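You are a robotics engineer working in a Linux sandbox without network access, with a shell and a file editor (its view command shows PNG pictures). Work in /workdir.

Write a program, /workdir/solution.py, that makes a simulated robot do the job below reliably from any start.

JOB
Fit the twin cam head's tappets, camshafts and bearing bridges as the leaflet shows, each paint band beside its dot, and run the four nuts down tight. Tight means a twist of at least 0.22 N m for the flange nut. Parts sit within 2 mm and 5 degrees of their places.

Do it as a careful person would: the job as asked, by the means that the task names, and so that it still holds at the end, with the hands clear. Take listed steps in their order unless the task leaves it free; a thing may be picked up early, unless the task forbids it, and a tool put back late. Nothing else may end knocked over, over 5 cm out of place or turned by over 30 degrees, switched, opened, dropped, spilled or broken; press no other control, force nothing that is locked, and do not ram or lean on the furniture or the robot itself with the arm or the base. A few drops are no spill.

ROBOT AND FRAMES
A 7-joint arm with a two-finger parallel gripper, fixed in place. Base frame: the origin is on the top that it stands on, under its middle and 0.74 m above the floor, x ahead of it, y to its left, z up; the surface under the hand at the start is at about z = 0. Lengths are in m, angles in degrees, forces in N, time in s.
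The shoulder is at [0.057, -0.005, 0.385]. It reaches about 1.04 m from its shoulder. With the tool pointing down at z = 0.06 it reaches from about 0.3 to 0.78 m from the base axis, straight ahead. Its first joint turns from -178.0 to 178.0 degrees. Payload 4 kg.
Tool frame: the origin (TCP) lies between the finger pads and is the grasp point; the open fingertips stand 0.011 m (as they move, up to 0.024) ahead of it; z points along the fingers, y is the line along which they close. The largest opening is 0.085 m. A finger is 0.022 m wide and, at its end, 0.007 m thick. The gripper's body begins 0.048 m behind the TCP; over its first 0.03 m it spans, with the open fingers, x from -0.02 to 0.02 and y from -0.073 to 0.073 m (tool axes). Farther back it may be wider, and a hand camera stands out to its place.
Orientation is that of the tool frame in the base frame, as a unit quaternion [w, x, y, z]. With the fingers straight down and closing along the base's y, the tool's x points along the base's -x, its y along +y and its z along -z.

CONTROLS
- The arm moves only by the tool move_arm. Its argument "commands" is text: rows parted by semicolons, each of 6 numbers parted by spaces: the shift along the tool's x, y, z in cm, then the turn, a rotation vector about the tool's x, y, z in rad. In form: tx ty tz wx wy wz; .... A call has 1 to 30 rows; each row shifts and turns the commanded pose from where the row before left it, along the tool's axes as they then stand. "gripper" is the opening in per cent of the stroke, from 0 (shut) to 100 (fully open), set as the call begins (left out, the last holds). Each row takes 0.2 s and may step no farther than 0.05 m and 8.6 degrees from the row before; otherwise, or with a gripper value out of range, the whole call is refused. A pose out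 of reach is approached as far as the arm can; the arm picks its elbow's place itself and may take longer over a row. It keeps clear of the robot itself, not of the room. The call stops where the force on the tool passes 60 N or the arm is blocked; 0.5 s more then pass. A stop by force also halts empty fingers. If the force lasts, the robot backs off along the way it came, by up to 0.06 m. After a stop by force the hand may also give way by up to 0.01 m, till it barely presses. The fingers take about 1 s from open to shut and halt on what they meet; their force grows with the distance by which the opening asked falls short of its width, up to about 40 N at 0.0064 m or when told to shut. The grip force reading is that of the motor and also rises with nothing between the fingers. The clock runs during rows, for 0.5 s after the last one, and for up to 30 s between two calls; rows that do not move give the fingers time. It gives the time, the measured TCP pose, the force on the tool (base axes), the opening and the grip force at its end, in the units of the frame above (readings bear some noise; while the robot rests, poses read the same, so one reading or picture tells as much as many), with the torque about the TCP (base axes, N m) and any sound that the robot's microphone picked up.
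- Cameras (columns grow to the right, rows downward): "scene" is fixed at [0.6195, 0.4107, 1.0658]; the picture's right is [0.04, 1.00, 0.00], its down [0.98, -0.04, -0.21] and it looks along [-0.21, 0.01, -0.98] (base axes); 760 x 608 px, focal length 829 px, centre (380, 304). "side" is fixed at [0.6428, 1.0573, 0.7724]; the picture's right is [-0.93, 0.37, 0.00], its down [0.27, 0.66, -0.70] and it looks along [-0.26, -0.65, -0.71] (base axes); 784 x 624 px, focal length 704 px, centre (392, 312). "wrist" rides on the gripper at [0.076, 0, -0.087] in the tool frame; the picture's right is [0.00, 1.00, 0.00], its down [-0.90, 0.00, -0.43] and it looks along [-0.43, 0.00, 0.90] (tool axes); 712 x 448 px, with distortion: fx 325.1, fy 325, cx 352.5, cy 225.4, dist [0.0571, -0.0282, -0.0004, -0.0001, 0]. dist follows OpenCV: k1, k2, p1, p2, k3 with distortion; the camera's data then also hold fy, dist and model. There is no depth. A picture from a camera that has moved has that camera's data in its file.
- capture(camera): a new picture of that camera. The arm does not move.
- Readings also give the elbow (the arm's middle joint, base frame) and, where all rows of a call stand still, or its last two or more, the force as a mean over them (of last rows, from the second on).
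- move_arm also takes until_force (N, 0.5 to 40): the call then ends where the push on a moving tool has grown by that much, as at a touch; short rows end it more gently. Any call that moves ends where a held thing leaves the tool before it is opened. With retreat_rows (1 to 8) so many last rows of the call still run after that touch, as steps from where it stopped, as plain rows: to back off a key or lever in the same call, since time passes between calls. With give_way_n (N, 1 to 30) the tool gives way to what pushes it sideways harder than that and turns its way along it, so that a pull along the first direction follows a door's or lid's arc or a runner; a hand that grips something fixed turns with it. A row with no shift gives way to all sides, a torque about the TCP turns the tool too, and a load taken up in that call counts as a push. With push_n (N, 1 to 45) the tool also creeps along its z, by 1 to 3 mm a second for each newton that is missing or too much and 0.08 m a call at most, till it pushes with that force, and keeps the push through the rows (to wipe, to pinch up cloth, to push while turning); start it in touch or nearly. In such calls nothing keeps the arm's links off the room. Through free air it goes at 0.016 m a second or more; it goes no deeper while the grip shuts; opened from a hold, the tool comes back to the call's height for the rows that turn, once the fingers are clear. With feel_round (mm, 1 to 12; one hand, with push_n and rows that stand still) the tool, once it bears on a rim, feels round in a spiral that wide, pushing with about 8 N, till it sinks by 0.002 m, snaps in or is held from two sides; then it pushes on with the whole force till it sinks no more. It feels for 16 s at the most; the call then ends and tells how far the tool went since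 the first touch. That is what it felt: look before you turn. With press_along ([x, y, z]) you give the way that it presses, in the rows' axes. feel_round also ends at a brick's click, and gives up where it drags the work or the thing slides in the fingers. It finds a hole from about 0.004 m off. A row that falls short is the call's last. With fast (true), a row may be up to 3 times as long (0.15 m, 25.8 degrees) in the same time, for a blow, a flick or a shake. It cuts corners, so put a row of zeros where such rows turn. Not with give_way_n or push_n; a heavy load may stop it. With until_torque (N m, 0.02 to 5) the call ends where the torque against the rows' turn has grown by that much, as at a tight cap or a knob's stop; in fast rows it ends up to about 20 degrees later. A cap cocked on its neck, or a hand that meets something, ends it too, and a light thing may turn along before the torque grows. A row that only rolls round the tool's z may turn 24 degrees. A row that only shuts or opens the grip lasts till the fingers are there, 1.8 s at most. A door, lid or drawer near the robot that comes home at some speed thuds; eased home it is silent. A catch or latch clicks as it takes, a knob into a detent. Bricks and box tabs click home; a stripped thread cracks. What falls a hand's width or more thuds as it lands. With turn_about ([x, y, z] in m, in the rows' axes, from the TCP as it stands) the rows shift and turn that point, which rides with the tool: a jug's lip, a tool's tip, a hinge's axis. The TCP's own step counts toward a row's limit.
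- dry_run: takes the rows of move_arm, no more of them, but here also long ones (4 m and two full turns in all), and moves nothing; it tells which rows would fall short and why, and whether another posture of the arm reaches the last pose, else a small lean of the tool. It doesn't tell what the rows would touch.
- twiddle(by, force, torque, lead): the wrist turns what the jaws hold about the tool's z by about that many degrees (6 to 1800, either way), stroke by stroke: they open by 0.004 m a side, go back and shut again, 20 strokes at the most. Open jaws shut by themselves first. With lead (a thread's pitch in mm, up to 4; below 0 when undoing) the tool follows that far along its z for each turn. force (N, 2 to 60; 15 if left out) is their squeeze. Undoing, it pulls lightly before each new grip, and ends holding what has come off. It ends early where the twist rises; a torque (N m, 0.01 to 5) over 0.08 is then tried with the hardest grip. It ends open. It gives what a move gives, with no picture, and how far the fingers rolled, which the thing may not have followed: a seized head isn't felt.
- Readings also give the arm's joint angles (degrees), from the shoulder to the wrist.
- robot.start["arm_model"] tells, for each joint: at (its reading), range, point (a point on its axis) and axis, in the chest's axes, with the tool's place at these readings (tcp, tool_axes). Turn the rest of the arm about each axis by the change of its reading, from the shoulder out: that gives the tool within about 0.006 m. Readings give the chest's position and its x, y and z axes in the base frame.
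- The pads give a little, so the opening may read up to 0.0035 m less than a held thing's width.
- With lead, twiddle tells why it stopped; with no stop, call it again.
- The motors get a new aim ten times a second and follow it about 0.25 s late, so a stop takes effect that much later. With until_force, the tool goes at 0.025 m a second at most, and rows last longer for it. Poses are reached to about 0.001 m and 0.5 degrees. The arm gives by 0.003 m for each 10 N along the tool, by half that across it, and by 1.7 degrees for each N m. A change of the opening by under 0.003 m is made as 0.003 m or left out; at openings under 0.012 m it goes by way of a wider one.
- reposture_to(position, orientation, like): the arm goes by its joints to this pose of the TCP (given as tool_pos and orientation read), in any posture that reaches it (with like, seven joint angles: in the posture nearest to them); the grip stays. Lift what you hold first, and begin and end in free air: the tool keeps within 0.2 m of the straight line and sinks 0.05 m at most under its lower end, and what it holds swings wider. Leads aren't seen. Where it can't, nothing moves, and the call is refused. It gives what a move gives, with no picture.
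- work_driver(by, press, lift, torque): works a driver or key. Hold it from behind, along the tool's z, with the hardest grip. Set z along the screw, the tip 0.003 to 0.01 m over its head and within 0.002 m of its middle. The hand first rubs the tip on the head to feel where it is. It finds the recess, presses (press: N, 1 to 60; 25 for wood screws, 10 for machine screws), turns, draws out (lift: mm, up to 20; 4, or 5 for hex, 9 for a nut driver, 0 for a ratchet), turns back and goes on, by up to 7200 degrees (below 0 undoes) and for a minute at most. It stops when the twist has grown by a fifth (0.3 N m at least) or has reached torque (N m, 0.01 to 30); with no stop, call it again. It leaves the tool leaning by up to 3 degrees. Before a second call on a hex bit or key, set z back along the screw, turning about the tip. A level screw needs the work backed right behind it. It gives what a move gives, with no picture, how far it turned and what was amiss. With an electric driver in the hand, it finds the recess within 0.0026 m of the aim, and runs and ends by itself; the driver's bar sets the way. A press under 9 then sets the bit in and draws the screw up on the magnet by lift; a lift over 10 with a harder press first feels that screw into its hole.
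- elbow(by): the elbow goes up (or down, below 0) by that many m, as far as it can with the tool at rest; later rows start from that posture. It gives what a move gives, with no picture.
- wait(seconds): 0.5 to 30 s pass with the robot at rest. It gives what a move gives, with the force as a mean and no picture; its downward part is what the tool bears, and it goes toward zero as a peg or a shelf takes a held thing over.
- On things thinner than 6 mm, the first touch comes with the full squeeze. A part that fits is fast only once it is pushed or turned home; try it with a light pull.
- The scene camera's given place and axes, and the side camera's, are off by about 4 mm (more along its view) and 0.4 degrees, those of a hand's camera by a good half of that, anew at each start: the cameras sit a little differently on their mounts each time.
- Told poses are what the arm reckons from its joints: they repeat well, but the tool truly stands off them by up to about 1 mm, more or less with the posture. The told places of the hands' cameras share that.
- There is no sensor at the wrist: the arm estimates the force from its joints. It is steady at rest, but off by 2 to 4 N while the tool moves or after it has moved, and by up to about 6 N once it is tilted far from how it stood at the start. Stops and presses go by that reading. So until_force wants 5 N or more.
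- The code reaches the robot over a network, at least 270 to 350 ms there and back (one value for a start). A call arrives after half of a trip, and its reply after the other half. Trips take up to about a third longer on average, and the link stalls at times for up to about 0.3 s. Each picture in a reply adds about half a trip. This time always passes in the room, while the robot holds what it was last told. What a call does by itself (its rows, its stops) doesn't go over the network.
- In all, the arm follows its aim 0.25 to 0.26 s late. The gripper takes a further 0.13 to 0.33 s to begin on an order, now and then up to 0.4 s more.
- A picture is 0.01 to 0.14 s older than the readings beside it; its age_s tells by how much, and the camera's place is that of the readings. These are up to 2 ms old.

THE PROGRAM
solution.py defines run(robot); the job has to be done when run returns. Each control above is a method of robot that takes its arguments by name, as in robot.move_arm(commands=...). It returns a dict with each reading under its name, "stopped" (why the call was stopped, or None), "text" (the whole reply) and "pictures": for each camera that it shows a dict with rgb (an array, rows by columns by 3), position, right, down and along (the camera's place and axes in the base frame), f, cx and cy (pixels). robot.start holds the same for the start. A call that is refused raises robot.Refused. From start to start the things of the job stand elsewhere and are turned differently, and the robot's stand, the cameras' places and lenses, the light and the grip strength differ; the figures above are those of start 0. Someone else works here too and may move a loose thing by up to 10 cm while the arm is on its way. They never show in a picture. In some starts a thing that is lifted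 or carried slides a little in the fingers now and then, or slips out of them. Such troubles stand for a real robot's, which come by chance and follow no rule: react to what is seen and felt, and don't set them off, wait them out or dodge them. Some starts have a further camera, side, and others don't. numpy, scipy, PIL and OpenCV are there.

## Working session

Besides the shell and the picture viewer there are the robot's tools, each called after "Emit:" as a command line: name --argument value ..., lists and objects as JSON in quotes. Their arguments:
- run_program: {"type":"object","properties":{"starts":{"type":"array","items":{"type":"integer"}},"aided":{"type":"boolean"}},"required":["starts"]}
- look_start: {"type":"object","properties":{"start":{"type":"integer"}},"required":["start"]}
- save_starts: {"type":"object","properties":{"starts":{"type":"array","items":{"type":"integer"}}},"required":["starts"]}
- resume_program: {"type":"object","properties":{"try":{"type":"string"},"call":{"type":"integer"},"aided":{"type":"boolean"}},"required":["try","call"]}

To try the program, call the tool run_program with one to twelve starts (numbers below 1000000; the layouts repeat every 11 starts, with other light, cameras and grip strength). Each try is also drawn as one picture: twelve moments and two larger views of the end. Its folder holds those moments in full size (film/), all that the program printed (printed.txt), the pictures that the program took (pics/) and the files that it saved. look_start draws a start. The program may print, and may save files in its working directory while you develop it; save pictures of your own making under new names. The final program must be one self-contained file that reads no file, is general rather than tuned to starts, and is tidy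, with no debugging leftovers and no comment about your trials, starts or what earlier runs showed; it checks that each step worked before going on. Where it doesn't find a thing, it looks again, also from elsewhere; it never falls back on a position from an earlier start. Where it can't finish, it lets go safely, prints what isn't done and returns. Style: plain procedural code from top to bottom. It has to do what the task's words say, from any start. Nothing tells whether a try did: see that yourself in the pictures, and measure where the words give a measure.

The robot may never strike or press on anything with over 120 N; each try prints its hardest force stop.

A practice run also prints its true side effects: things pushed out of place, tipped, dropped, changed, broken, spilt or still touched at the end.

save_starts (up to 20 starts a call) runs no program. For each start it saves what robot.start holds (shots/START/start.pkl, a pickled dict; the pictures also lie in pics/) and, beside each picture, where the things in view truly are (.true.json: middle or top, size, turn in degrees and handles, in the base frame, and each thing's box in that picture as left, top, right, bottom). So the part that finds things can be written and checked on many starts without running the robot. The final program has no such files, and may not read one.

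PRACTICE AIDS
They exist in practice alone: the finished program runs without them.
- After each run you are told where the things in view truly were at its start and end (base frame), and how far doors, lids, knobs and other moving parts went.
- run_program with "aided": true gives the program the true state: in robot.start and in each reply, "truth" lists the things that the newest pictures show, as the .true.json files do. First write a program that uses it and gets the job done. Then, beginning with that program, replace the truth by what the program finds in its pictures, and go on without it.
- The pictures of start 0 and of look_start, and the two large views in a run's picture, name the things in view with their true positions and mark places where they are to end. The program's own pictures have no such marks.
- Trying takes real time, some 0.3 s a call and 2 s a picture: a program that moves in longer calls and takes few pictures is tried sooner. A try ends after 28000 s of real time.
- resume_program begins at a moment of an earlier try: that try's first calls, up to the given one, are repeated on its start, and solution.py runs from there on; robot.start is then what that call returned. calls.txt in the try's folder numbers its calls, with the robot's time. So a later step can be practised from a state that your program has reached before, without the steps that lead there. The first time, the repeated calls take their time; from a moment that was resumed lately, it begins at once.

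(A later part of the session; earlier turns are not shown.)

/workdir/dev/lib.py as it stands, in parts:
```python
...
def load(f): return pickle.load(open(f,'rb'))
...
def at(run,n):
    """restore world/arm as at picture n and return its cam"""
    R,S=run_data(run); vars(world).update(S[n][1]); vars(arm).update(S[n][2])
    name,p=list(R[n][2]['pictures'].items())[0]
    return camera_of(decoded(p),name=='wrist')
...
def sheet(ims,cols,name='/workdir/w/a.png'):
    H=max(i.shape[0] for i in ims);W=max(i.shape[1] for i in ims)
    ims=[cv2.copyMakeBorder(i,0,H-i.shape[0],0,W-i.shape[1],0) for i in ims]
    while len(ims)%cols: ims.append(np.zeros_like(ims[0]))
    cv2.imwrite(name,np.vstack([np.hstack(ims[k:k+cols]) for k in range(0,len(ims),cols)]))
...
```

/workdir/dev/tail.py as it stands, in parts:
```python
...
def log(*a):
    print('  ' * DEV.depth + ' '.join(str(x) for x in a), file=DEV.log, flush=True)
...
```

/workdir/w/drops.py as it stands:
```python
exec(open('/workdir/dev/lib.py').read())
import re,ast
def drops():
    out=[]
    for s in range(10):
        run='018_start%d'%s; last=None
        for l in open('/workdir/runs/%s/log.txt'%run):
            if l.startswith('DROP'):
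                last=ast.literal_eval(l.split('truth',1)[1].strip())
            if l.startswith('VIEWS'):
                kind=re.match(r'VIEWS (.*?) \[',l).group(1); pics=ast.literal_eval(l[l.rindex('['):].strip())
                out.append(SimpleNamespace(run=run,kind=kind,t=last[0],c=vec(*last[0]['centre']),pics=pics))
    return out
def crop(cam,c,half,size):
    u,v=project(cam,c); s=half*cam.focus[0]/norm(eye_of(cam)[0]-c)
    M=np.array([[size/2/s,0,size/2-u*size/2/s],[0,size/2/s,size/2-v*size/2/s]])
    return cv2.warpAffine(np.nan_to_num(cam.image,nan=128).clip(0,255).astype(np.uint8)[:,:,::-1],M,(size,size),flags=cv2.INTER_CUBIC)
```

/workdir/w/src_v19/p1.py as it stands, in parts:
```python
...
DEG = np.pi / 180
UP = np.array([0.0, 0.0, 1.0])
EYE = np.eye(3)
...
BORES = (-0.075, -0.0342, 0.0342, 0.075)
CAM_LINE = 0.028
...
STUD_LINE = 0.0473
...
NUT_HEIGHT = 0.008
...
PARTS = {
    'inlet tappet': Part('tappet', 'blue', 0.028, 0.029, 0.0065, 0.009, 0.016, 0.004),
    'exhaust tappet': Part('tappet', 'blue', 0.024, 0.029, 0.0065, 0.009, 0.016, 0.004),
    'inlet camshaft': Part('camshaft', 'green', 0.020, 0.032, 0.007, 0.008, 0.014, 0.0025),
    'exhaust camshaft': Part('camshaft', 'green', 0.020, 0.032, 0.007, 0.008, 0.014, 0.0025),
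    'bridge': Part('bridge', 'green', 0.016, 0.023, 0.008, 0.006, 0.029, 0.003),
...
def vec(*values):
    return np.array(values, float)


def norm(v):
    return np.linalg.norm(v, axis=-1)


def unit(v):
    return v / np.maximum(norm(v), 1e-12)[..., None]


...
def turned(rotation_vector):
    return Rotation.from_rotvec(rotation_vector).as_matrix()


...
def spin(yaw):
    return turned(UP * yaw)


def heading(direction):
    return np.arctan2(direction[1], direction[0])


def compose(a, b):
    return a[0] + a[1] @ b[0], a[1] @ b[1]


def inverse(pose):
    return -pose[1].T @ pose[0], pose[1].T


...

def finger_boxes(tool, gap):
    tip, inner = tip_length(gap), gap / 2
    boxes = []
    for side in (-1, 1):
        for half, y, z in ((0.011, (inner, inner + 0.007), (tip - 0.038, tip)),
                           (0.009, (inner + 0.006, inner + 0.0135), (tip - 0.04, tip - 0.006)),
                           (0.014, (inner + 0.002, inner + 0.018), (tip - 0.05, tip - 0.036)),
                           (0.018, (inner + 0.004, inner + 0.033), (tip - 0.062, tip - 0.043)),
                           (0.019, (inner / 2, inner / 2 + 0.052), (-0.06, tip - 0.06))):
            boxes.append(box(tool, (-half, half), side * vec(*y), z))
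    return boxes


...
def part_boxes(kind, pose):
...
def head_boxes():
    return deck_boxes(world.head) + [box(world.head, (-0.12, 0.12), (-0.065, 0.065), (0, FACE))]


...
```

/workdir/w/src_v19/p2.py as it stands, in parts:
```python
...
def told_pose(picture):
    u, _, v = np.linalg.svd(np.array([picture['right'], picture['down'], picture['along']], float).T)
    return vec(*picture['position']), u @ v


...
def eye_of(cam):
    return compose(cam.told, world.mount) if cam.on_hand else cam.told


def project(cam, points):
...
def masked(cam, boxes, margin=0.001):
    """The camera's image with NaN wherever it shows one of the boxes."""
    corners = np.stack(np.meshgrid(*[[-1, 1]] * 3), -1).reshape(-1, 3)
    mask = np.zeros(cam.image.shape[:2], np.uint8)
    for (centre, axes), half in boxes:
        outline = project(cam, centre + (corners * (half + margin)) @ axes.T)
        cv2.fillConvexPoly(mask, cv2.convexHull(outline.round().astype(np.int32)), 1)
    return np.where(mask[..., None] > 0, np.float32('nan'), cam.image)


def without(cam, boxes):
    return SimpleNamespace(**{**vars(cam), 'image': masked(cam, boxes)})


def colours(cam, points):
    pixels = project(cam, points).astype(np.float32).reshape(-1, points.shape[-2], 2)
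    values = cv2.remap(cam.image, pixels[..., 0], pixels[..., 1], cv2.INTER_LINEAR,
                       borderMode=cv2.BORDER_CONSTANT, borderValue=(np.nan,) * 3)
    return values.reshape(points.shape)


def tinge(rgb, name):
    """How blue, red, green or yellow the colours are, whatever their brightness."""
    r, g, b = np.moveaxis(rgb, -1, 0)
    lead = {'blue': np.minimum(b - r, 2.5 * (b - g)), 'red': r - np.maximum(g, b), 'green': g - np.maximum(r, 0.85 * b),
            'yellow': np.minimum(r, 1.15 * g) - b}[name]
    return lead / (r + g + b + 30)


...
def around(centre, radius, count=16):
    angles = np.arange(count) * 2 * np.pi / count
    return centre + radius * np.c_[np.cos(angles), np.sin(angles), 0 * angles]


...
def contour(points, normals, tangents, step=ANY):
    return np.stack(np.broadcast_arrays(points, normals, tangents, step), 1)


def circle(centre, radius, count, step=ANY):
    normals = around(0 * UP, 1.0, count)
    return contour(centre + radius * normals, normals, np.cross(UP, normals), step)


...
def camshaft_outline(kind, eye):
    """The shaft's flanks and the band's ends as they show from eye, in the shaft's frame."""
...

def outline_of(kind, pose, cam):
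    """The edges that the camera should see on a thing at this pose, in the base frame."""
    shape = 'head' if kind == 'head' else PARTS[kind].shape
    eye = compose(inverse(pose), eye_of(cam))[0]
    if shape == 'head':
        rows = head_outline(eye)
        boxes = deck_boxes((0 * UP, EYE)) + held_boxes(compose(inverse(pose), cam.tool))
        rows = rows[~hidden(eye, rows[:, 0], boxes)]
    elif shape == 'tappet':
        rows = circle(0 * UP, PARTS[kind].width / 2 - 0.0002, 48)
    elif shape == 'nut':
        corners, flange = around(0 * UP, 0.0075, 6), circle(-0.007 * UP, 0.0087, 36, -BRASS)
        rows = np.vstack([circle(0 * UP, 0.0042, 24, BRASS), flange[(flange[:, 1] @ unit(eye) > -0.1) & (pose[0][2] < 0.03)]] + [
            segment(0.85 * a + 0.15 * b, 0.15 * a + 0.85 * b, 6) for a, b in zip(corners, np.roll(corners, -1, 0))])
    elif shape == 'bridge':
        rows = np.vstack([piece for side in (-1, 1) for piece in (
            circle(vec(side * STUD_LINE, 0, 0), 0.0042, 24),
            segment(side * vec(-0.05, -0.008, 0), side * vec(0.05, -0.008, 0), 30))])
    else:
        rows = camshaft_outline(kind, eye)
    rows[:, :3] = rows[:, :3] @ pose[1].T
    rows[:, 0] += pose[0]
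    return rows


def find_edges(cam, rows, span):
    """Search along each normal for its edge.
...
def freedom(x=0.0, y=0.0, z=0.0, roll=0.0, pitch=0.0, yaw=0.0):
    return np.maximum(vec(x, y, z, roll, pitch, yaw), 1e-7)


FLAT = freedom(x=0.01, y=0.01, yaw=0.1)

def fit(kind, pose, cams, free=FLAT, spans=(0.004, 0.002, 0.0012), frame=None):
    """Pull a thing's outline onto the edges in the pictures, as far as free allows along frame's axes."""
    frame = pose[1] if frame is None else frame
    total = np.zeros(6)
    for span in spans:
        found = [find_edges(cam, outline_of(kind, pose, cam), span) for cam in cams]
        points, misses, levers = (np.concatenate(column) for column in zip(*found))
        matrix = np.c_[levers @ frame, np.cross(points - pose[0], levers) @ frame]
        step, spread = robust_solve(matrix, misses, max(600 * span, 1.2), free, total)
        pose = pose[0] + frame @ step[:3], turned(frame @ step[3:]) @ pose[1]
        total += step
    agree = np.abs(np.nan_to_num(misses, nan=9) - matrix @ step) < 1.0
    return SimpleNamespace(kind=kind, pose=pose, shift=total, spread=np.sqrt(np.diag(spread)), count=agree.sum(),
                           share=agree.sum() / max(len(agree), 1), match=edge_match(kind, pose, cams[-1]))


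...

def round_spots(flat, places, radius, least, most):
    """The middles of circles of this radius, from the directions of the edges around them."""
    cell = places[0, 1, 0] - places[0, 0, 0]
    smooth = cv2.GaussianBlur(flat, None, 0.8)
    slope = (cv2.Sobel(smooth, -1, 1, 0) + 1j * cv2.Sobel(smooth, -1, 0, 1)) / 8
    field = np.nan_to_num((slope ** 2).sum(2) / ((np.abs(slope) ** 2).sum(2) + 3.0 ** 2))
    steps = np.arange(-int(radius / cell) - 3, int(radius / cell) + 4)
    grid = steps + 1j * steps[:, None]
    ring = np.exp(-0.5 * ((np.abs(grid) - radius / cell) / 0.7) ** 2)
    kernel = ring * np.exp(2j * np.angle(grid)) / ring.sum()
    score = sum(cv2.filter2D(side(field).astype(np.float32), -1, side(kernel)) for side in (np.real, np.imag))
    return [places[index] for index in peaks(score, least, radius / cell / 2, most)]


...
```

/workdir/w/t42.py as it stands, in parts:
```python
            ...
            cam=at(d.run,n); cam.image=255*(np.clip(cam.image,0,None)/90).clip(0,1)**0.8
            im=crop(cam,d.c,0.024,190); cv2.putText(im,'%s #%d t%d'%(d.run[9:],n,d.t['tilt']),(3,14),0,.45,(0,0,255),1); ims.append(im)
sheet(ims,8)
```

View /workdir/w/a.png

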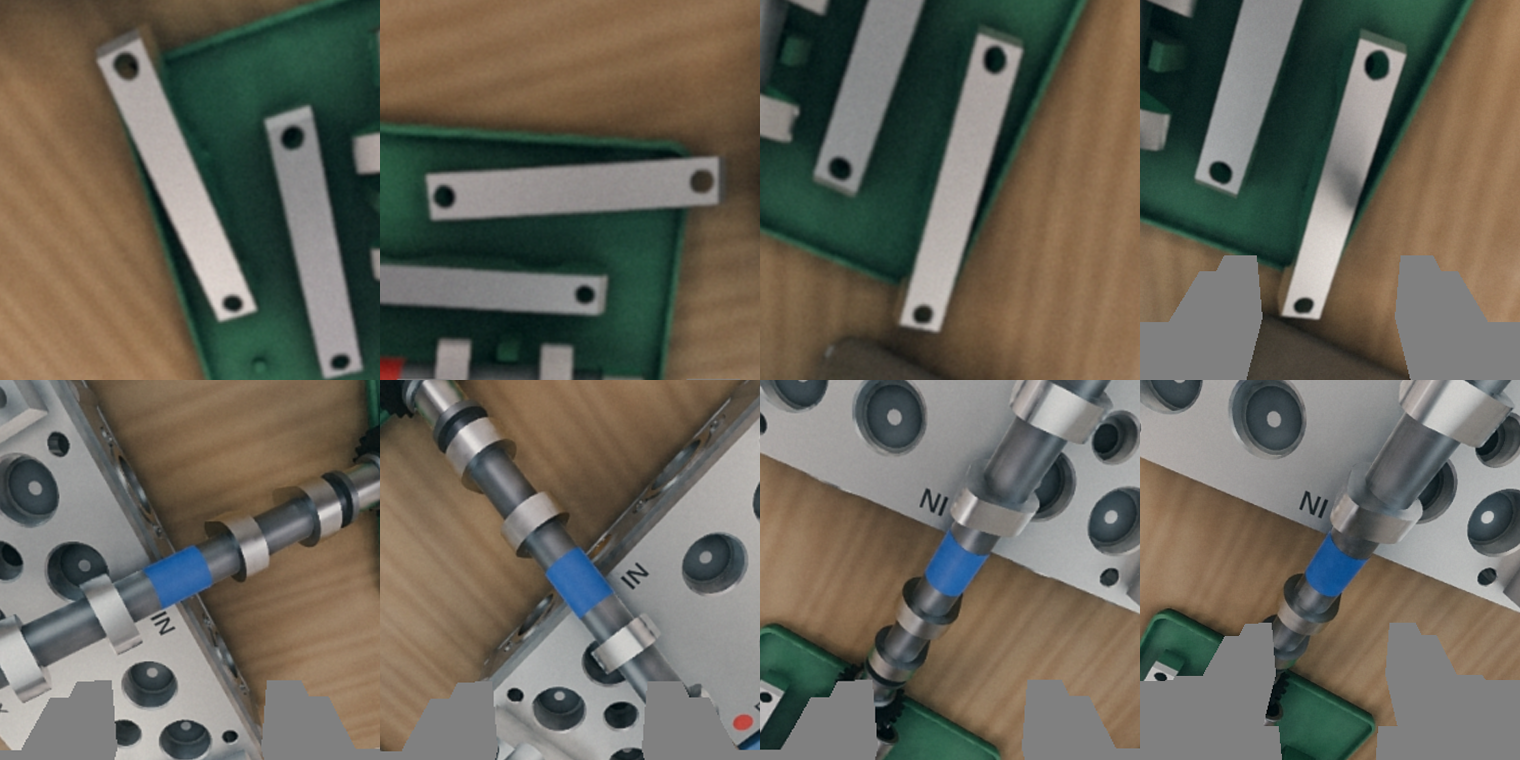

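View /workdir/start0/pics/000_side.png

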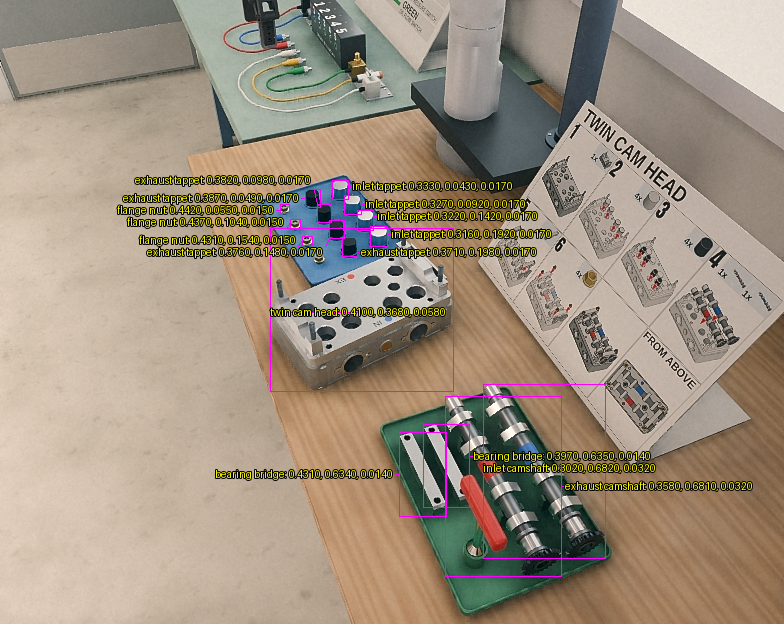

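```bash
cd /workdir && cat > w/t45.py <<'E'
exec(open('/workdir/dev/lib.py').read())
st=load('/workdir/shots/0/start.pkl'); p=st['pictures']['side']; o,A=told_pose(p)
ray=lambda u,v: A@vec((u-p['cx'])/p['f'],(v-p['cy'])/p['f'],1)
f=[o-ray(*q)*o[2]/ray(*q)[2] for q in ((479,262),(645,461))]; print(f)
d=unit(f[1]-f[0]); r=ray(588,101); t=((f[0]-o)@d)/(r@d); top=o+t*r; print(top,top-f[0])
E
python3 w/t45.py; python3 - <<'E'
exec(open('/workdir/dev/lib.py').read())
run='017_start20'
import re
L=open('/workdir/runs/%s/log.txt'%run).read().split('\n')
i=[k for k,l in enumerate(L) if '> fit_part bridge' in l][0]
print('\n'.join(l[:200] for l in L[i:i+30]))
E
```

```text
[array([ 0.182 ,  0.3004, -0.    ]), array([0.1597, 0.7209, 0.    ])]
[0.0248 0.2921 0.2542] [-0.1572 -0.0083  0.2542]
> fit_part bridge <[-102.5    0.   104. ] y90.0>
  < plan_for  {grip=<[ 0.   0.  15.9] y0.0 l[0. 0.]> take=<[293.4 225.9  23. ] y138.5> put=<[-102.5    0.   104. ] y90.0>}
  > pick {bridge <[293.4 225.9  23. ] y-41.5> n108 s1.00 m0.87 d[-0.3  0.2  0. ] [ 0. -0.  0.]} {grip=<[ 0.   0.  15.9] y0.0 l[0. 0.]> take=<[293.4 225.9  23. ] y138.5> put=<[-102.5    0.   104. ] y90
    #196 t300.5 20r <[293.2 226.8 170. ] y138.7 l[-0.3  0. ]> e[-0.2  0.9 -0. ] F[-0.1  0.2  0.1] T0.12 g23.9/0 j7 29  
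    #197 pic wrist settle[ 0.4 -0.1  0. ] e[0.1 0.4 0.1]
    < fit pick {bridge <[293.8 226.   23.3] y138.5> n108 s1.00 m0.88 d[-0.2 -0.3  0.3] [-0.  0.  0.]}
    #198 t302.8 4r <[293.2 225.9  75.3] y138.6 l[0. 0.]> e[-0.6 -0.1  0.3] F[-0.1  1.2  0. ] T0.17 g23.9/0 j7 15  
    #199 pic wrist settle[-0.1  0.1 -0. ] e[-0.4 -0.   0.2]
    < fit pick {bridge <[293.7 225.9  23.7] y138.6> n216 s1.00 m0.86 d[-0.   0.2  0.7] [-0.  0.  0.]}
    #200 t306.3 10r <[293.2 226.   39.1] y138.6 l[0.1 0. ]> e[-0.5  0.2  0.1] F[ 0.9  0.  -0.9] T0.27 g23.9/0 j7 10 until_force=7 
    < lower_to  0.0001
    #201 t308.0 1r <[293.2 225.9  39.3] y138.6 l[0.1 0. ]> e[-0.5  0.1  0.3] F[ 1.   0.2 -0.4] T0.24 g16.1/37 j7 10 gap=0 
  < pick  True
  > insert <[-102.5    0.   104. ] y90.0>
    #202 t311.5 13r <[374.7  -5.  170.8] y94.8 l[0.  0.2]> e[ 0.2 -0.5  0.8] F[ 0.4  0.2 -0.8] T0.13 g16.1/37 j7 32  
    #203 pic wrist settle[-0.3  0.3 -0.1] e[-0.1 -0.1  0.3]
    < fit measure_held {bridge <[374.4  -5.  155.1] y94.8> n48 s0.81 m0.63 d[0.1 0.3 0.7] [0.  0.3 0. ]}
    < fit track_head {head <[476.9   2.8   0. ] y4.7> n107 s0.97 m0.71 d[-0.1 -0.6  0. ] [ 0. -0.  0.]}
    #204 t313.1 1r <[373.7  -4.7 160. ] y94.9 l[0.4 0.1]> e[-0.9  0.6 -0.5] F[ 0.1  0.7 -1.6] T0.16 g16.1/36 j7 31  
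    #205 pic wrist settle[ 0.3 -0.3  0.4] e[-0.4  0.1 -0.1]
    < fit measure_held {bridge <[374.   -5.2 145. ] y94.8> n43 s0.74 m0.66 d[0.1 0.1 0.2] [-0.   0.1 -0. ]}
    < fit track_head {head <[477.1   2.6   0. ] y4.7> n93 s0.98 m0.71 d[ 0.2 -0.3  0. ] [0. 0. 0.]}
    #206 t314.8 1r <[375.1  -5.  153.6] y94.9 l[0.4 0.1]> e[0.2 0.6 0. ] F[-0.7  0.7 -1.1] T0.27 g16.1/37 j7 30  
    #207 t317.5 9r <[374.9  -5.8 120.2] y94.9 l[ 0.2 -0. ]> e[-0.  -0.2  0.6] F[-0.7 -0.9  1.9] T0.20 g16.1/37 j7 24 until_force=8 
    < lower_to  0.0006
  < insert  True
  #208 t319.3 1r <[374.8  -4.5 119. ] y94.9 l[ 0.2 -0. ]> e[-0.1  1.1 -0.6] F[ 0.1 -0.4 -0.6] T0.22 g21.2/0 j7 24 gap=0.0205 
  #209 t320.5 2r <[374.9  -4.8 154.3] y94.8 l[ 0.2 -0. ]> e[-0.   0.8 -0.3] F[-0.4  0.5  0.6] T-0.03 g20.7/0 j7 30  
  #210 pic wrist settle[-0.1 -0.2 -0.1] e[-0.1  0.4 -0.2]
  < fit track_head {head <[476.9   2.6   0. ] y4.7> n96 s0.81 m0.61 d[-0.1 -0.   0. ] [ 0. -0. -0.]}
```

```bash
cd /workdir && python3 - <<'E'
import re
p=open('src/p1.py').read()
p=p.replace('''def finger_boxes(tool, gap):''','''def corners_of(boxes):
    signs = np.stack(np.meshgrid(*[[-1, 1]] * 3), -1).reshape(-1, 3)
    return np.vstack([centre + (signs * half) @ axes.T for (centre, axes), half in boxes])


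def finger_boxes(tool, gap):''')
open('src/p1.py','w').write(p)

p=open('src/p2.py').read()
p=p.replace('''    corners = np.stack(np.meshgrid(*[[-1, 1]] * 3), -1).reshape(-1, 3)
    mask = np.zeros(cam.image.shape[:2], np.uint8)
    for (centre, axes), half in boxes:
        outline = project(cam, centre + (corners * (half + margin)) @ axes.T)
''','''    mask = np.zeros(cam.image.shape[:2], np.uint8)
    for pose, half in boxes:
        outline = project(cam, corners_of([(pose, half + margin)]))
''')
p=p.replace('''def colours(cam, points):
    pixels = project(cam, points).astype(np.float32).reshape(-1, points.shape[-2], 2)
    values = cv2.remap(cam.image, pixels[..., 0], pixels[..., 1], cv2.INTER_LINEAR,
                       borderMode=cv2.BORDER_CONSTANT, borderValue=(np.nan,) * 3)
    return values.reshape(points.shape)
''','''def sampled(image, pixels):
    grid = pixels.astype(np.float32).reshape(-1, pixels.shape[-2], 2)
    values = cv2.remap(image, grid, None, cv2.INTER_LINEAR, borderMode=cv2.BORDER_CONSTANT, borderValue=(np.nan,) * 3)
    return values.reshape(*pixels.shape[:-1], -1)


def colours(cam, points):
    return sampled(cam.image, project(cam, points))
''')
p=p.replace('''    """How blue, red, green or yellow the colours are, whatever their brightness."""
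    r, g, b = np.moveaxis(rgb, -1, 0)
    lead = {'blue': np.minimum(b - r, 2.5 * (b - g)), 'red': r - np.maximum(g, b), 'green': g - np.maximum(r, 0.85 * b),
            'yellow': np.minimum(r, 1.15 * g) - b}[name]
''','''    """How far the colours lean towards the named one, whatever their brightness."""
    r, g, b = np.moveaxis(rgb, -1, 0)
    lead = {'blue': np.minimum(b - r, 2.5 * (b - g)), 'red': r - np.maximum(g, b), 'green': g - np.maximum(r, 0.85 * b),
            'yellow': np.minimum(r, 1.15 * g) - b, 'brass': 3 * np.clip(g - (r + b) / 2, 0, np.maximum(r - b, 0)),
            'grey': rgb.min(-1) - rgb.max(-1), 'black': 60 + 0 * r}[name]
''')
p=p.replace('''def outline_of(kind, pose, cam):
    """The edges that the camera should see on a thing at this pose, in the base frame."""
    shape = 'head' if kind == 'head' else PARTS[kind].shape
    eye = compose(inverse(pose), eye_of(cam))[0]
    if shape == 'head':
''','''def creases(points, tangents, eye, *faces):
    """The points of an edge that show from eye: those where one of the faces that meet there looks its way."""
    rays = unit(eye - points)
    across = np.cross(tangents, rays)
    shown = np.any([np.sum(face * rays, 1) > 0 for face in faces], 0) & (norm(across) > 0.3)
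    return contour(points, unit(across), tangents)[shown]


def straight(a, b, eye, *faces):
    return creases(np.linspace(a, b, 3 + int(norm(b - a) / 0.003))[1:-1], unit(b - a), eye, *faces)


def rim(centre, radius, eye, face, outer=1):
    """The edge of a round end, or with outer = 0 that of a hole in it."""
    radial = around(0 * UP, 1.0, 8 + int(1800 * radius))
    return creases(centre + radius * radial, np.cross(UP, radial), eye, face, outer * radial)


def drum(radius, top, bottom, eye):
    opening = np.arccos(min(radius / norm(eye[:2]), 1))
    flanks = [radius * spin(heading(eye) + side * opening)[:, 0] for side in (-1, 1)]
    return [rim(top * UP, radius, eye, UP), rim(bottom * UP, radius, eye, -UP)] + [
        straight(flank + top * UP, flank + bottom * UP, eye, eye * opening) for flank in flanks]


def bridge_edges(eye):
    pieces = []
    for along in (EYE[0], -EYE[0]):
        for face, z in ((UP, 0 * UP), (-UP, -0.018 * UP)):
            pieces.append(rim(STUD_LINE * along + z, 0.0042, eye, face, 0))
            for x in (0.056,) if face[2] > 0 else (0.056, 0.039, 0.017):
                ends = [x * along + z + side * 0.008 * EYE[1] for side in (-1, 1)]
                pieces.append(straight(*ends, eye, face, along * (x > 0.05)))
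        for side in (EYE[1], -EYE[1]):
            bends = [x * along + 0.008 * side + z * UP for x, z in
                     ((0, 0), (0.056, 0), (0.056, -0.018), (0.039, -0.018), (0.017, -0.018), (0, -0.018))]
            pieces += [straight(bends[k], bends[k + 1], eye, side, face) for k, face in ((0, UP), (1, along), (2, -UP), (4, -UP))]
            radial = around(0 * UP, 1.0, 24)[1:12][:, [0, 2, 1]]
            arch = CAM_LINE * along + 0.008 * side - 0.018 * UP + 0.011 * radial
            pieces.append(creases(arch, np.cross(side, radial), eye, side, -radial))
    return pieces


def lobe_edges(eye):
    flank = np.cross(unit(eye * [0, 1, 1]), EYE[0])
    ridges = [x * EYE[0] + way * max(0.015, 0.008 + 0.014 * np.sign(x) * way[1]) for x in BORES for way in (flank, -flank)]
    return [straight(ridge - 0.007 * EYE[0], ridge + 0.007 * EYE[0], eye, eye) for ridge in ridges]


def whole_outline(kind, eye):
    """All of a part's edges that show from eye, however it lies."""
    shape = PARTS[kind].shape
    if shape == 'tappet':
        return np.vstack(drum(PARTS[kind].width / 2 - 0.0002, 0, -0.024, eye))
    if shape == 'bridge':
        return np.vstack(bridge_edges(eye))
    if shape == 'camshaft':
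        return np.vstack([camshaft_outline(kind, eye)] + lobe_edges(eye))
    hexagon = np.vstack(drum(0.0071, 0, -0.0066, eye) + [rim(0 * UP, 0.0042, eye, UP, 0)])
    flange = np.vstack(drum(0.0087, -0.0068, -NUT_HEIGHT, eye) + [rim(-NUT_HEIGHT * UP, 0.0042, eye, -UP, 0)])
    rows = []
    for own, z, radius in ((hexagon, -0.0074, 0.009), (flange, -0.001, 0.0071)):
        share = (z - own[:, 0, 2]) / (eye[2] - own[:, 0, 2])
        rows.append(own[(share < 0) | (norm((own[:, 0] + share[:, None] * (eye - own[:, 0]))[:, :2]) > radius)])
    return np.vstack(rows)


def outline_of(kind, pose, cam, whole=False):
    """The edges that the camera should see on a thing at this pose, in the base frame.

    Of an upright part these are only the plainest, unless the whole outline is asked for.
    """
    shape = 'head' if kind == 'head' else PARTS[kind].shape
    eye = compose(inverse(pose), eye_of(cam))[0]
    if whole:
        rows = whole_outline(kind, eye)
    elif shape == 'head':
''')
p=p.replace('''def fit(kind, pose, cams, free=FLAT, spans=(0.004, 0.002, 0.0012), frame=None):
    """Pull a thing's outline onto the edges in the pictures, as far as free allows along frame's axes."""
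    frame = pose[1] if frame is None else frame
    total = np.zeros(6)
    for span in spans:
        found = [find_edges(cam, outline_of(kind, pose, cam), span) for cam in cams]''','''def fit(kind, pose, cams, free=FLAT, spans=(0.004, 0.002, 0.0012), frame=None, whole=False):
    """Pull a thing's outline onto the edges in the pictures, as far as free allows along frame's axes."""
    frame = pose[1] if frame is None else frame
    total = np.zeros(6)
    for span in spans:
        found = [find_edges(cam, outline_of(kind, pose, cam, whole), span) for cam in cams]''')
p=p.replace('''def round_spots(flat, places, radius, least, most):
    """The middles of circles of this radius, from the directions of the edges around them."""
    cell = places[0, 1, 0] - places[0, 0, 0]
    smooth = cv2.GaussianBlur(flat, None, 0.8)
    slope = (cv2.Sobel(smooth, -1, 1, 0) + 1j * cv2.Sobel(smooth, -1, 0, 1)) / 8
    field = np.nan_to_num((slope ** 2).sum(2) / ((np.abs(slope) ** 2).sum(2) + 3.0 ** 2))
''','''def edge_field(image):
    """Each pixel's direction of change as a complex number of twice its angle, of size 1 at a clear edge."""
    smooth = cv2.GaussianBlur(image, None, 0.8)
    slope = (cv2.Sobel(smooth, -1, 1, 0) + 1j * cv2.Sobel(smooth, -1, 0, 1)) / 8
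    return ((slope ** 2).sum(2) / ((np.abs(slope) ** 2).sum(2) + 3.0 ** 2)).astype(np.complex64)


def round_spots(flat, places, radius, least, most):
    """The middles of circles of this radius, from the directions of the edges around them."""
    cell = places[0, 1, 0] - places[0, 0, 0]
    field = np.nan_to_num(edge_field(flat))
''')
p+='''

def grid_of(halves, steps):
    ranges = [np.arange(-int(half / step), int(half / step) + 1) * step for half, step in zip(halves, steps)]
    return np.stack(np.meshgrid(*ranges), -1).reshape(-1, 3)


def ranked(kind, poses, cams, shifts, whole=False):
    """Each pose moved by that of the shifts at which the pictures' edges follow its outline best, best first."""
    fields = [edge_field(cam.image)[..., None].view(np.float32) for cam in cams]
    results = []
    for pose in poses:
        total = count = 0
        moves = shifts(pose) if callable(shifts) else shifts
        for cam, field in zip(cams, fields):
            rows = outline_of(kind, pose, cam, whole)
            pixels = project(cam, rows[:, 0])
            way = (project(cam, rows[:, 0] + 0.0005 * rows[:, 2]) - pixels) @ [1, 1j]
            offsets = project(cam, pose[0] + moves) - project(cam, pose[0])
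            values = sampled(field, pixels.astype(np.float32) + offsets[:, None].astype(np.float32))
            agree = -(values.view(np.complex64)[..., 0] * (way.conj() / way).astype(np.complex64)).real
            seen = np.isfinite(agree)
            total, count = total + np.sum(agree, 1, where=seen), count + seen.sum(1) + 0.1 * len(rows)
        best = np.argmax(total / count)
        results.append(SimpleNamespace(score=(total / count)[best], pose=(pose[0] + moves[best], pose[1])))
    return sorted(results, key=lambda result: -result.score)


def middle_of(kind):
    return corners_of(part_boxes(kind, (0 * UP, EYE))).mean(0) * UP


def attitudes(kind):
    """The ways in which a part of this kind may come to lie, as far as its outline tells them apart."""
    shape = PARTS[kind].shape
    if shape in ('tappet', 'nut'):
        return [spin(yaw) @ turned([0, tilt, 0]) for tilt in np.arange(0, 181 if shape == 'nut' else 91, 22.5) * DEG
                for yaw in np.linspace(0, 2 * np.pi, 1 + int(23 * np.sin(tilt)), endpoint=False)]
    return [spin(yaw) @ turned([0, pitch, 0]) @ turned([roll, 0, 0]) for yaw in np.arange(0, 180, 4) * DEG
            for pitch in vec(-28, -14, 0, 14, 28) * DEG for roll in np.arange(0, 360, 90 if shape == 'bridge' else 360) * DEG]


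def lying_at(kind, spot, cams):
    """The likeliest pose of a part whose middle is near the spot, however it lies."""
    shape = PARTS[kind].shape
    poses = [(spot - axes @ middle_of(kind), axes) for axes in attitudes(kind)]
    shifts = grid_of((0.03 if shape == 'bridge' else 0.012, 0.012, 0.009), (0.002, 0.002, 0.003))
    rough = ranked(kind, poses, cams, lambda pose: shifts @ spin(heading(pose[1][:, 0])).T, True)
    return ranked(kind, [settled(kind, guess.pose, cams) for guess in rough[:8]], cams, np.zeros((1, 3)), True)[0]


def settled(kind, pose, cams):
    shape = PARTS[kind].shape
    free = freedom(0.005, 0.005, 0.005, 0.2 * (shape != 'camshaft'), 0.2, 0.2 * (shape in ('bridge', 'camshaft')))
    return fit(kind, pose, cams, free, (0.004, 0.003, 0.002, 0.002, 0.0015, 0.0012), whole=True).pose
'''
open('src/p2.py','w').write(p)
E
cat >> w/drops.py <<'E'
def tilt_of(pose): return np.arccos(np.clip(pose[1][2,2],-1,1))/DEG
def draw_whole(cam,kind,pose,c,half,size):
    u,v=project(cam,c); s=half*cam.focus[0]/norm(eye_of(cam)[0]-c); im=crop(cam,c,half,size)
    for p in project(cam,outline_of(kind,pose,cam,True)[:,0]):
        q=(p-(u,v))*size/2/s+size/2; cv2.circle(im,(int(round(q[0])),int(round(q[1]))),1,(0,255,255),-1)
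    return im
E
cat > w/t46.py <<'E'
exec(open('/workdir/w/drops.py').read())
import sys
rng=np.random.default_rng(1); ims=[]
for d in drops():
    if sys.argv[1] in d.kind and d.c[2]>0:
        cams=[at(d.run,n) for n in d.pics[:3]]
        if d.c[2]<0.045 and 'cam' not in d.kind: cams=[without(c,head_boxes()) for c in cams]
        t0=time.time(); r=lying_at(d.kind,d.c+rng.uniform(-1,1,3)*(.006,.006,.005),cams)
        m=compose(r.pose,(middle_of(d.kind),EYE))[0]
        print(d.run[9:],d.kind,'tilt',d.t['tilt'],'got %.0f'%tilt_of(r.pose),'err',((m-d.c)*1000).round(1),'score %.2f'%r.score,'%.1fs'%(time.time()-t0))
        ims+=[draw_whole(c,d.kind,r.pose,d.c,float(sys.argv[2]),int(sys.argv[3])) for c in cams]
sheet(ims,int(sys.argv[4]))
E
python3 w/t46.py tappet 0.03 170 9
```

```text
0 exhaust tappet tilt 180 got 9 err [-2.   0.5 -1.1] score 0.86 0.6s
1 inlet tappet tilt 90 got 92 err [-0.7 -1.7 -3.2] score 0.61 0.6s
1 exhaust tappet tilt 90 got 89 err [-0.4 -0.7 -0.7] score 0.78 0.6s
2 inlet tappet tilt 147 got 30 err [ 0.4 -0.4  0.1] score 0.63 0.6s
2 exhaust tappet tilt 90 got 92 err [ 0.5 -0.5 -0.8] score 0.68 0.6s
3 inlet tappet tilt 90 got 99 err [-0.   0.3 -2.3] score 0.62 0.6s
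3 exhaust tappet tilt 90 got 92 err [ 0.5 -1.1  0.4] score 0.69 0.6s
4 inlet tappet tilt 0 got 8 err [-0.7 -1.4  0.5] score 0.65 0.6s
4 exhaust tappet tilt 90 got 90 err [-0.5  0.2 -0.2] score 0.73 0.6s
5 inlet tappet tilt 0 got 8 err [0.4 1.6 0.6] score 0.73 0.6s
5 exhaust tappet tilt 90 got 92 err [ 0.3  0.1 -0.3] score 0.76 0.6s
6 inlet tappet tilt 90 got 91 err [ 1.  -0.6 -1.4] score 0.67 0.6s
6 exhaust tappet tilt 90 got 93 err [ 0.3 -0.3 -1.1] score 0.69 0.6s
7 inlet tappet tilt 90 got 10 err [ 2.1  4.  -5.5] score 0.53 0.6s
7 exhaust tappet tilt 90 got 91 err [-0.4  0.1  0. ] score 0.78 0.6s
8 inlet tappet tilt 90 got 88 err [-0.3  0.3  1.1] score 0.59 0.6s
8 exhaust tappet tilt 0 got 9 err [-1.6 -1.   1.6] score 0.79 0.6s
9 inlet tappet tilt 180 got 15 err [-2.5  0.1  1.1] score 0.70 0.6s
9 exhaust tappet tilt 90 got 90 err [0.8 0.5 0.6] score 0.64 0.6s
```

View /workdir/w/a.png

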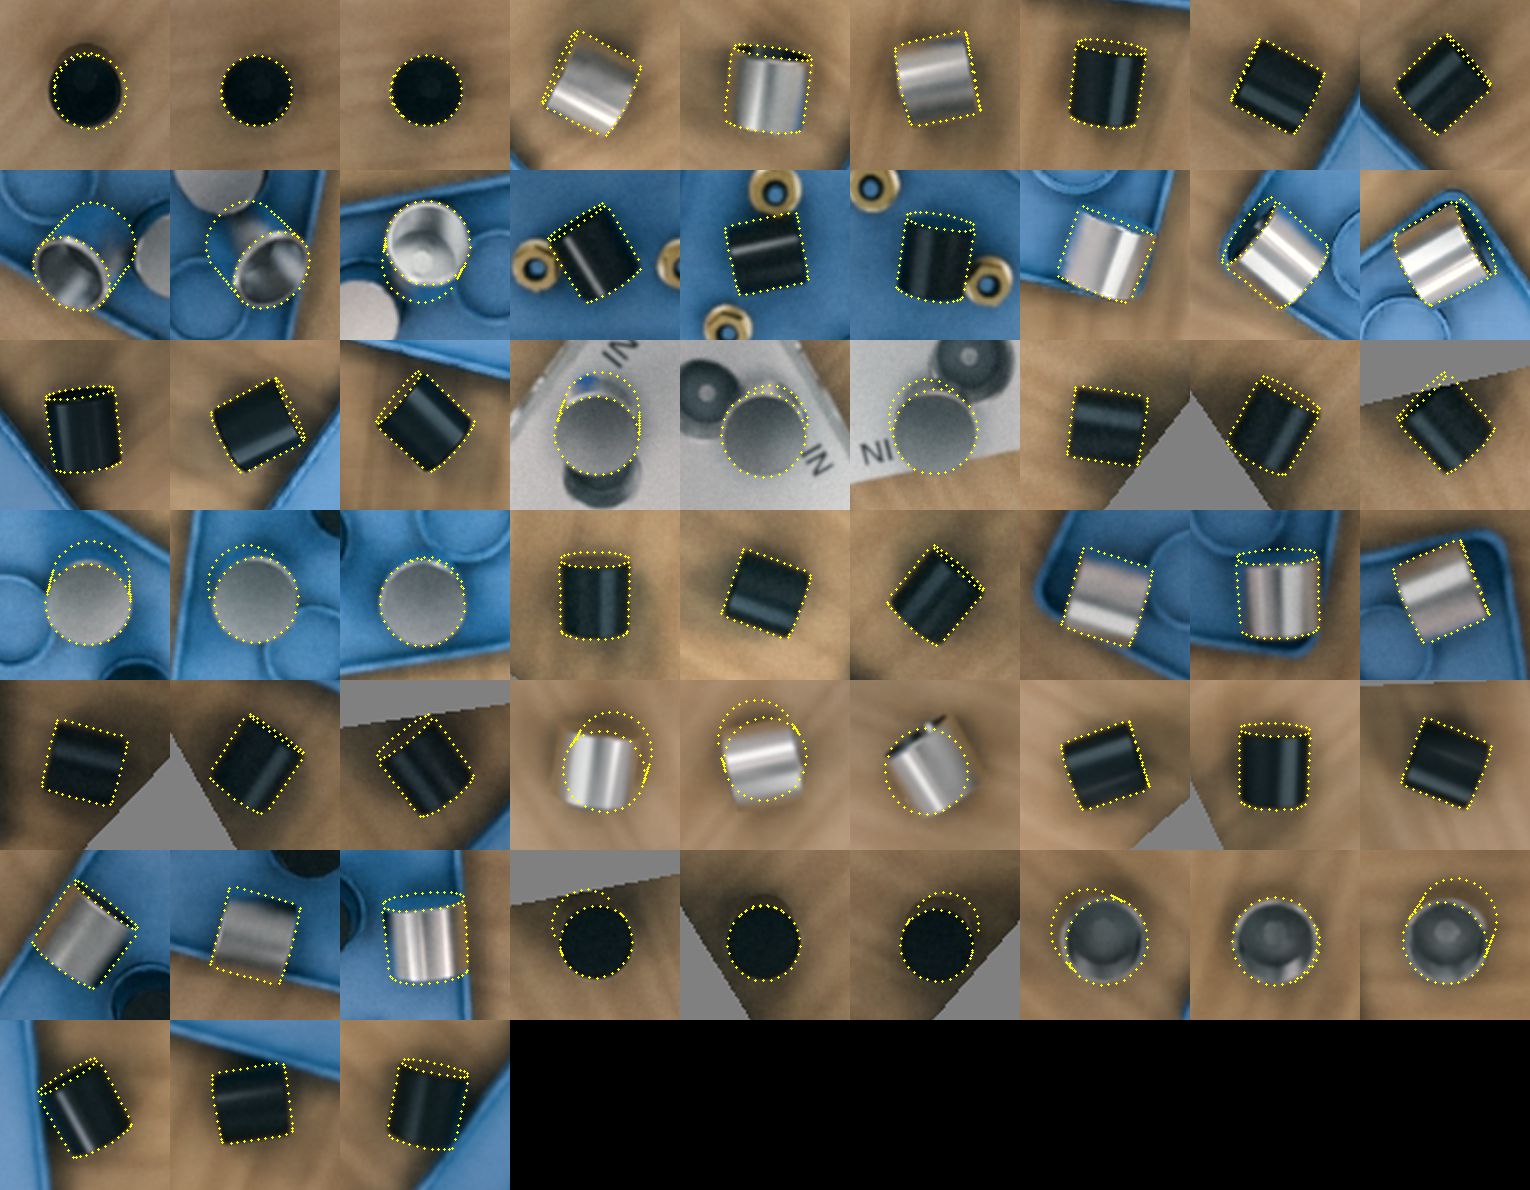

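```bash
cd /workdir && python3 - <<'E'
p=open('src/p2.py').read()
a=p.index('def creases('); b=p.index('def outline_of(')
p=p[:a]+'''def stands_out(view, points, face):
    """Where a face with this normal shows. Bright steel that mirrors the table looks like the table."""
    rays = unit(view.eye - points)
    facing = np.sum(face * rays, 1)
    return (facing > view.dull) | (facing > 0) & ((2 * facing[:, None] * face - rays) @ view.up > 0)


def creases(view, points, tangents, *faces):
    """The points of an edge at which one of the faces that meet there stands out."""
    across = np.cross(tangents, unit(view.eye - points))
    shown = np.any([stands_out(view, points, face) for face in faces], 0) if faces else True
    return contour(points, unit(across), tangents)[shown & (norm(across) > 0.3)]


def straight(view, a, b, *faces):
    return creases(view, np.linspace(a, b, 3 + int(norm(b - a) / 0.002))[1:-1], unit(b - a), *faces)


def rim(view, centre, radius, face, outer=1):
    """The edge of a round end, or with outer = 0 that of a hole in it."""
    radial = around(0 * UP, 1.0, 8 + int(2200 * radius))
    return creases(view, centre + radius * radial, np.cross(UP, radial), face, outer * radial)


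def drum(view, radius, top, bottom):
    radial = around(0 * UP, 1.0, 120)
    shown = stands_out(view, radius * radial + (top + bottom) / 2 * UP, radial)
    return [rim(view, top * UP, radius, UP), rim(view, bottom * UP, radius, -UP)] + [
        straight(view, flank + top * UP, flank + bottom * UP) for flank in radius * radial[shown != np.roll(shown, 1)]]


def bridge_edges(view):
    pieces = []
    for along in (EYE[0], -EYE[0]):
        for face, z in ((UP, 0 * UP), (-UP, -0.018 * UP)):
            pieces.append(rim(view, STUD_LINE * along + z, 0.0042, face, 0))
            for x in (0.056,) if face[2] > 0 else (0.056, 0.039, 0.017):
                ends = [x * along + z + side * 0.008 * EYE[1] for side in (-1, 1)]
                pieces.append(straight(view, *ends, face, along * (x > 0.05)))
        for side in (EYE[1], -EYE[1]):
            bends = [x * along + 0.008 * side + z * UP for x, z in
                     ((0, 0), (0.056, 0), (0.056, -0.018), (0.039, -0.018), (0.017, -0.018), (0, -0.018))]
            pieces += [straight(view, *bends[k:k + 2], side, face) for k, face in ((0, UP), (1, along), (2, -UP), (4, -UP))]
            radial = around(0 * UP, 1.0, 32)[1:16][:, [0, 2, 1]]
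            arch = CAM_LINE * along + 0.008 * side - 0.018 * UP + 0.011 * radial
            pieces.append(creases(view, arch, np.cross(side, radial), side, -radial))
    return pieces


def lobe_edges(view):
    flank = np.cross(unit(view.eye * [0, 1, 1]), EYE[0])
    ridges = [x * EYE[0] + way * max(0.015, 0.008 + 0.014 * np.sign(x) * way[1]) for x in BORES for way in (flank, -flank)]
    return [straight(view, ridge - 0.006 * EYE[0], ridge + 0.006 * EYE[0]) for ridge in ridges]


def whole_outline(kind, eye, up):
    """A part's edges as they show from eye, however it lies; eye and up are given in its own frame."""
    shape = PARTS[kind].shape
    view = SimpleNamespace(eye=eye, up=up, dull=0.25 if kind in ('exhaust tappet', 'nut') else 1.0)
    if shape == 'tappet':
        return np.vstack(drum(view, PARTS[kind].width / 2 - 0.0001, 0, -0.024))
    if shape == 'bridge':
        return np.vstack(bridge_edges(view))
    if shape == 'camshaft':
        return np.vstack([camshaft_outline(kind, eye)] + lobe_edges(view))
    hexagon = np.vstack(drum(view, 0.0071, 0, -0.0066) + [rim(view, 0 * UP, 0.0042, UP, 0)])
    flange = np.vstack(drum(view, 0.0087, -0.0068, -NUT_HEIGHT) + [rim(view, -NUT_HEIGHT * UP, 0.0042, -UP, 0)])
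    rows = []
    for own, z, radius in ((hexagon, -0.0074, 0.009), (flange, -0.001, 0.0071)):
        share = (z - own[:, 0, 2]) / (eye[2] - own[:, 0, 2])
        rows.append(own[(share < 0) | (norm((own[:, 0] + share[:, None] * (eye - own[:, 0]))[:, :2]) > radius)])
    return np.vstack(rows)


'''+p[b:]
p=p.replace("rows = whole_outline(kind, eye)","rows = whole_outline(kind, eye, pose[1][2])")
p=p.replace('''            total, count = total + np.sum(agree, 1, where=seen), count + seen.sum(1) + 0.1 * len(rows)
''','''            total, count = total + np.sum(agree, 1, where=seen) / len(rows), count + seen.mean(1) + 0.1
''')
p=p.replace('''            pixels = project(cam, rows[:, 0])
''','''            if not len(rows):
                count = count + 1
                continue
            pixels = project(cam, rows[:, 0])
''')
open('src/p2.py','w').write(p)
E
python3 w/t46.py tappet 0.03 170 9; cp w/a.png w/b.png;  python3 w/t46.py nut 0.02 170 9
```

```text
0 exhaust tappet tilt 180 got 5 err [-2.3 -1.3 -3. ] score 0.86 0.6s
1 inlet tappet tilt 90 got 75 err [-1.4 -5.5 -1. ] score 0.77 0.5s
1 exhaust tappet tilt 90 got 90 err [-0.5 -0.5 -0.2] score 0.78 0.6s
2 inlet tappet tilt 147 got 34 err [ 1.4  0.4 -0.7] score 0.75 0.5s
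2 exhaust tappet tilt 90 got 88 err [ 0.9 -0.9 -0.4] score 0.69 0.6s
3 inlet tappet tilt 90 got 79 err [1.9 0.9 1. ] score 0.82 0.5s
3 exhaust tappet tilt 90 got 95 err [ 1.  -1.5  0.5] score 0.75 0.6s
4 inlet tappet tilt 0 got 8 err [ 0.5 -0.7  0.7] score 0.72 0.5s
4 exhaust tappet tilt 90 got 89 err [-0.4  0.3  0.4] score 0.74 0.6s
5 inlet tappet tilt 0 got 5 err [ 0.1  0.8 -0.2] score 0.84 0.5s
5 exhaust tappet tilt 90 got 86 err [ 0.3 -0.1  0. ] score 0.77 0.6s
6 inlet tappet tilt 90 got 92 err [0.5 0.9 0.6] score 0.80 0.5s
6 exhaust tappet tilt 90 got 93 err [ 0.3 -0.3  0.1] score 0.73 0.6s
7 inlet tappet tilt 90 got 84 err [2.3 0.5 0.1] score 0.75 0.5s
7 exhaust tappet tilt 90 got 86 err [-0.   0.6  0.5] score 0.80 0.7s
8 inlet tappet tilt 90 got 93 err [ 0.9  0.2 -1.1] score 0.77 0.6s
8 exhaust tappet tilt 0 got 0 err [-0.4  0.4  0.9] score 0.87 0.7s
9 inlet tappet tilt 180 got 25 err [-4.6  1.7 -0.5] score 0.75 0.6s
9 exhaust tappet tilt 90 got 92 err [ 0.4  1.  -0.3] score 0.64 0.7s
0 nut tilt 180 got 179 err [ 0.3 -0.4  1.7] score 0.86 1.4s
1 nut tilt 94 got 93 err [-0.8 -3.  -1.8] score 0.51 1.3s
2 nut tilt 180 got 174 err [ 0.6 -0.8  0.5] score 0.85 1.3s
3 nut tilt 0 got 169 err [-0.2 -0.6 -4.5] score 0.75 1.3s
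4 nut tilt 0 got 2 err [-0.2  0.7  1.9] score 0.75 1.3s
5 nut tilt 98 got 161 err [ 3.3 -1.4  3.2] score 0.50 1.3s
6 nut tilt 103 got 95 err [6.9 6.6 0.6] score 0.50 1.3s
7 nut tilt 180 got 175 err [0.1 0.3 0.5] score 0.89 1.3s
8 nut tilt 180 got 176 err [-0.2  0.   1.3] score 0.86 1.4s
9 nut tilt 0 got 175 err [ 0.3  0.6 -4. ] score 0.72 1.4s
```

View /workdir/w/a.png

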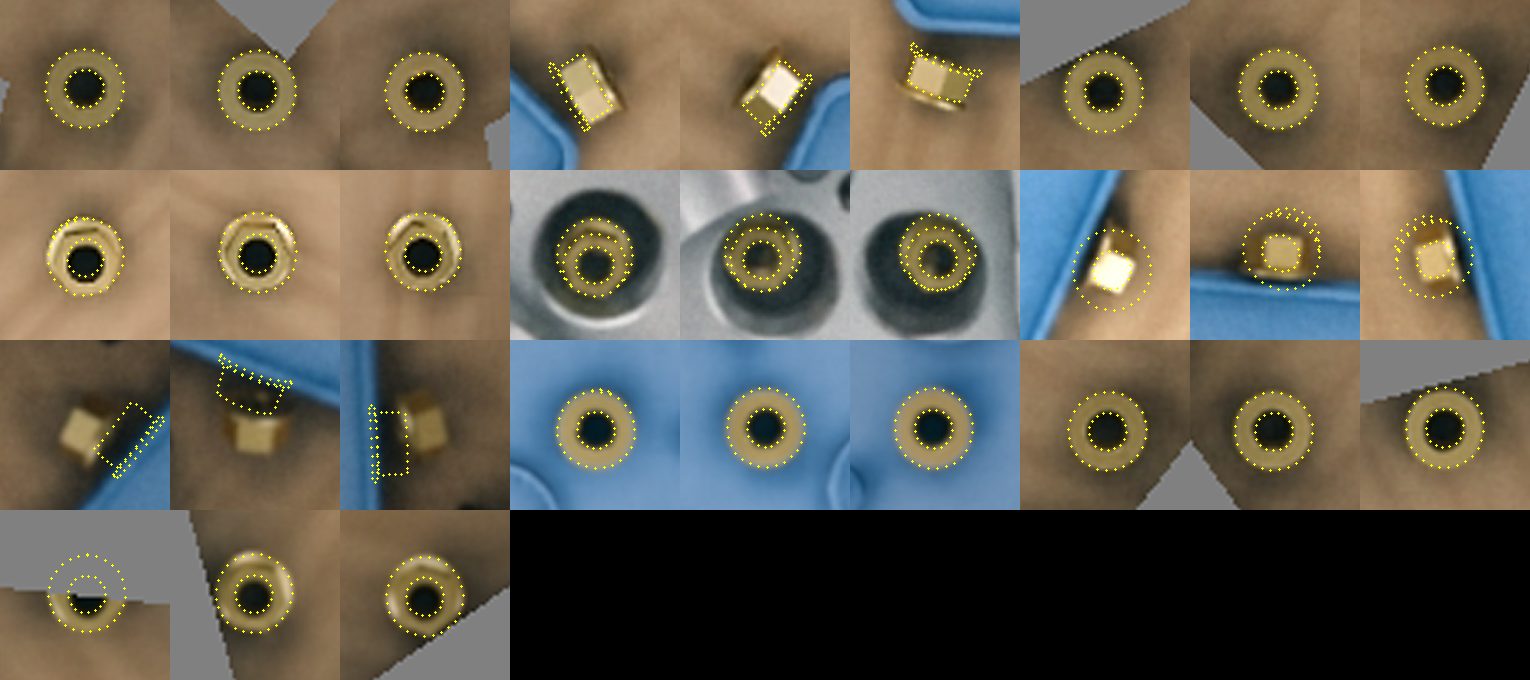

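```bash
cd /workdir && cat > w/t47.py <<'E'
exec(open('/workdir/w/drops.py').read())
ims=[]
for d in drops():
    if d.kind=='nut':
        for n in (d.pics+d.pics[-1:])[:4]:
            cam=at(d.run,n); t=tinge(cam.image,'brass'); cam.image=np.dstack([t/0.3*255]*3)
            im=crop(cam,d.c,0.022,190); cv2.putText(im,'%s #%d t%d'%(d.run[9:],n,d.t['tilt']),(3,14),0,.45,(0,255,255),1); ims.append(im)
sheet(ims,8)
E
python3 w/t47.py
```

```text
(no output)
```

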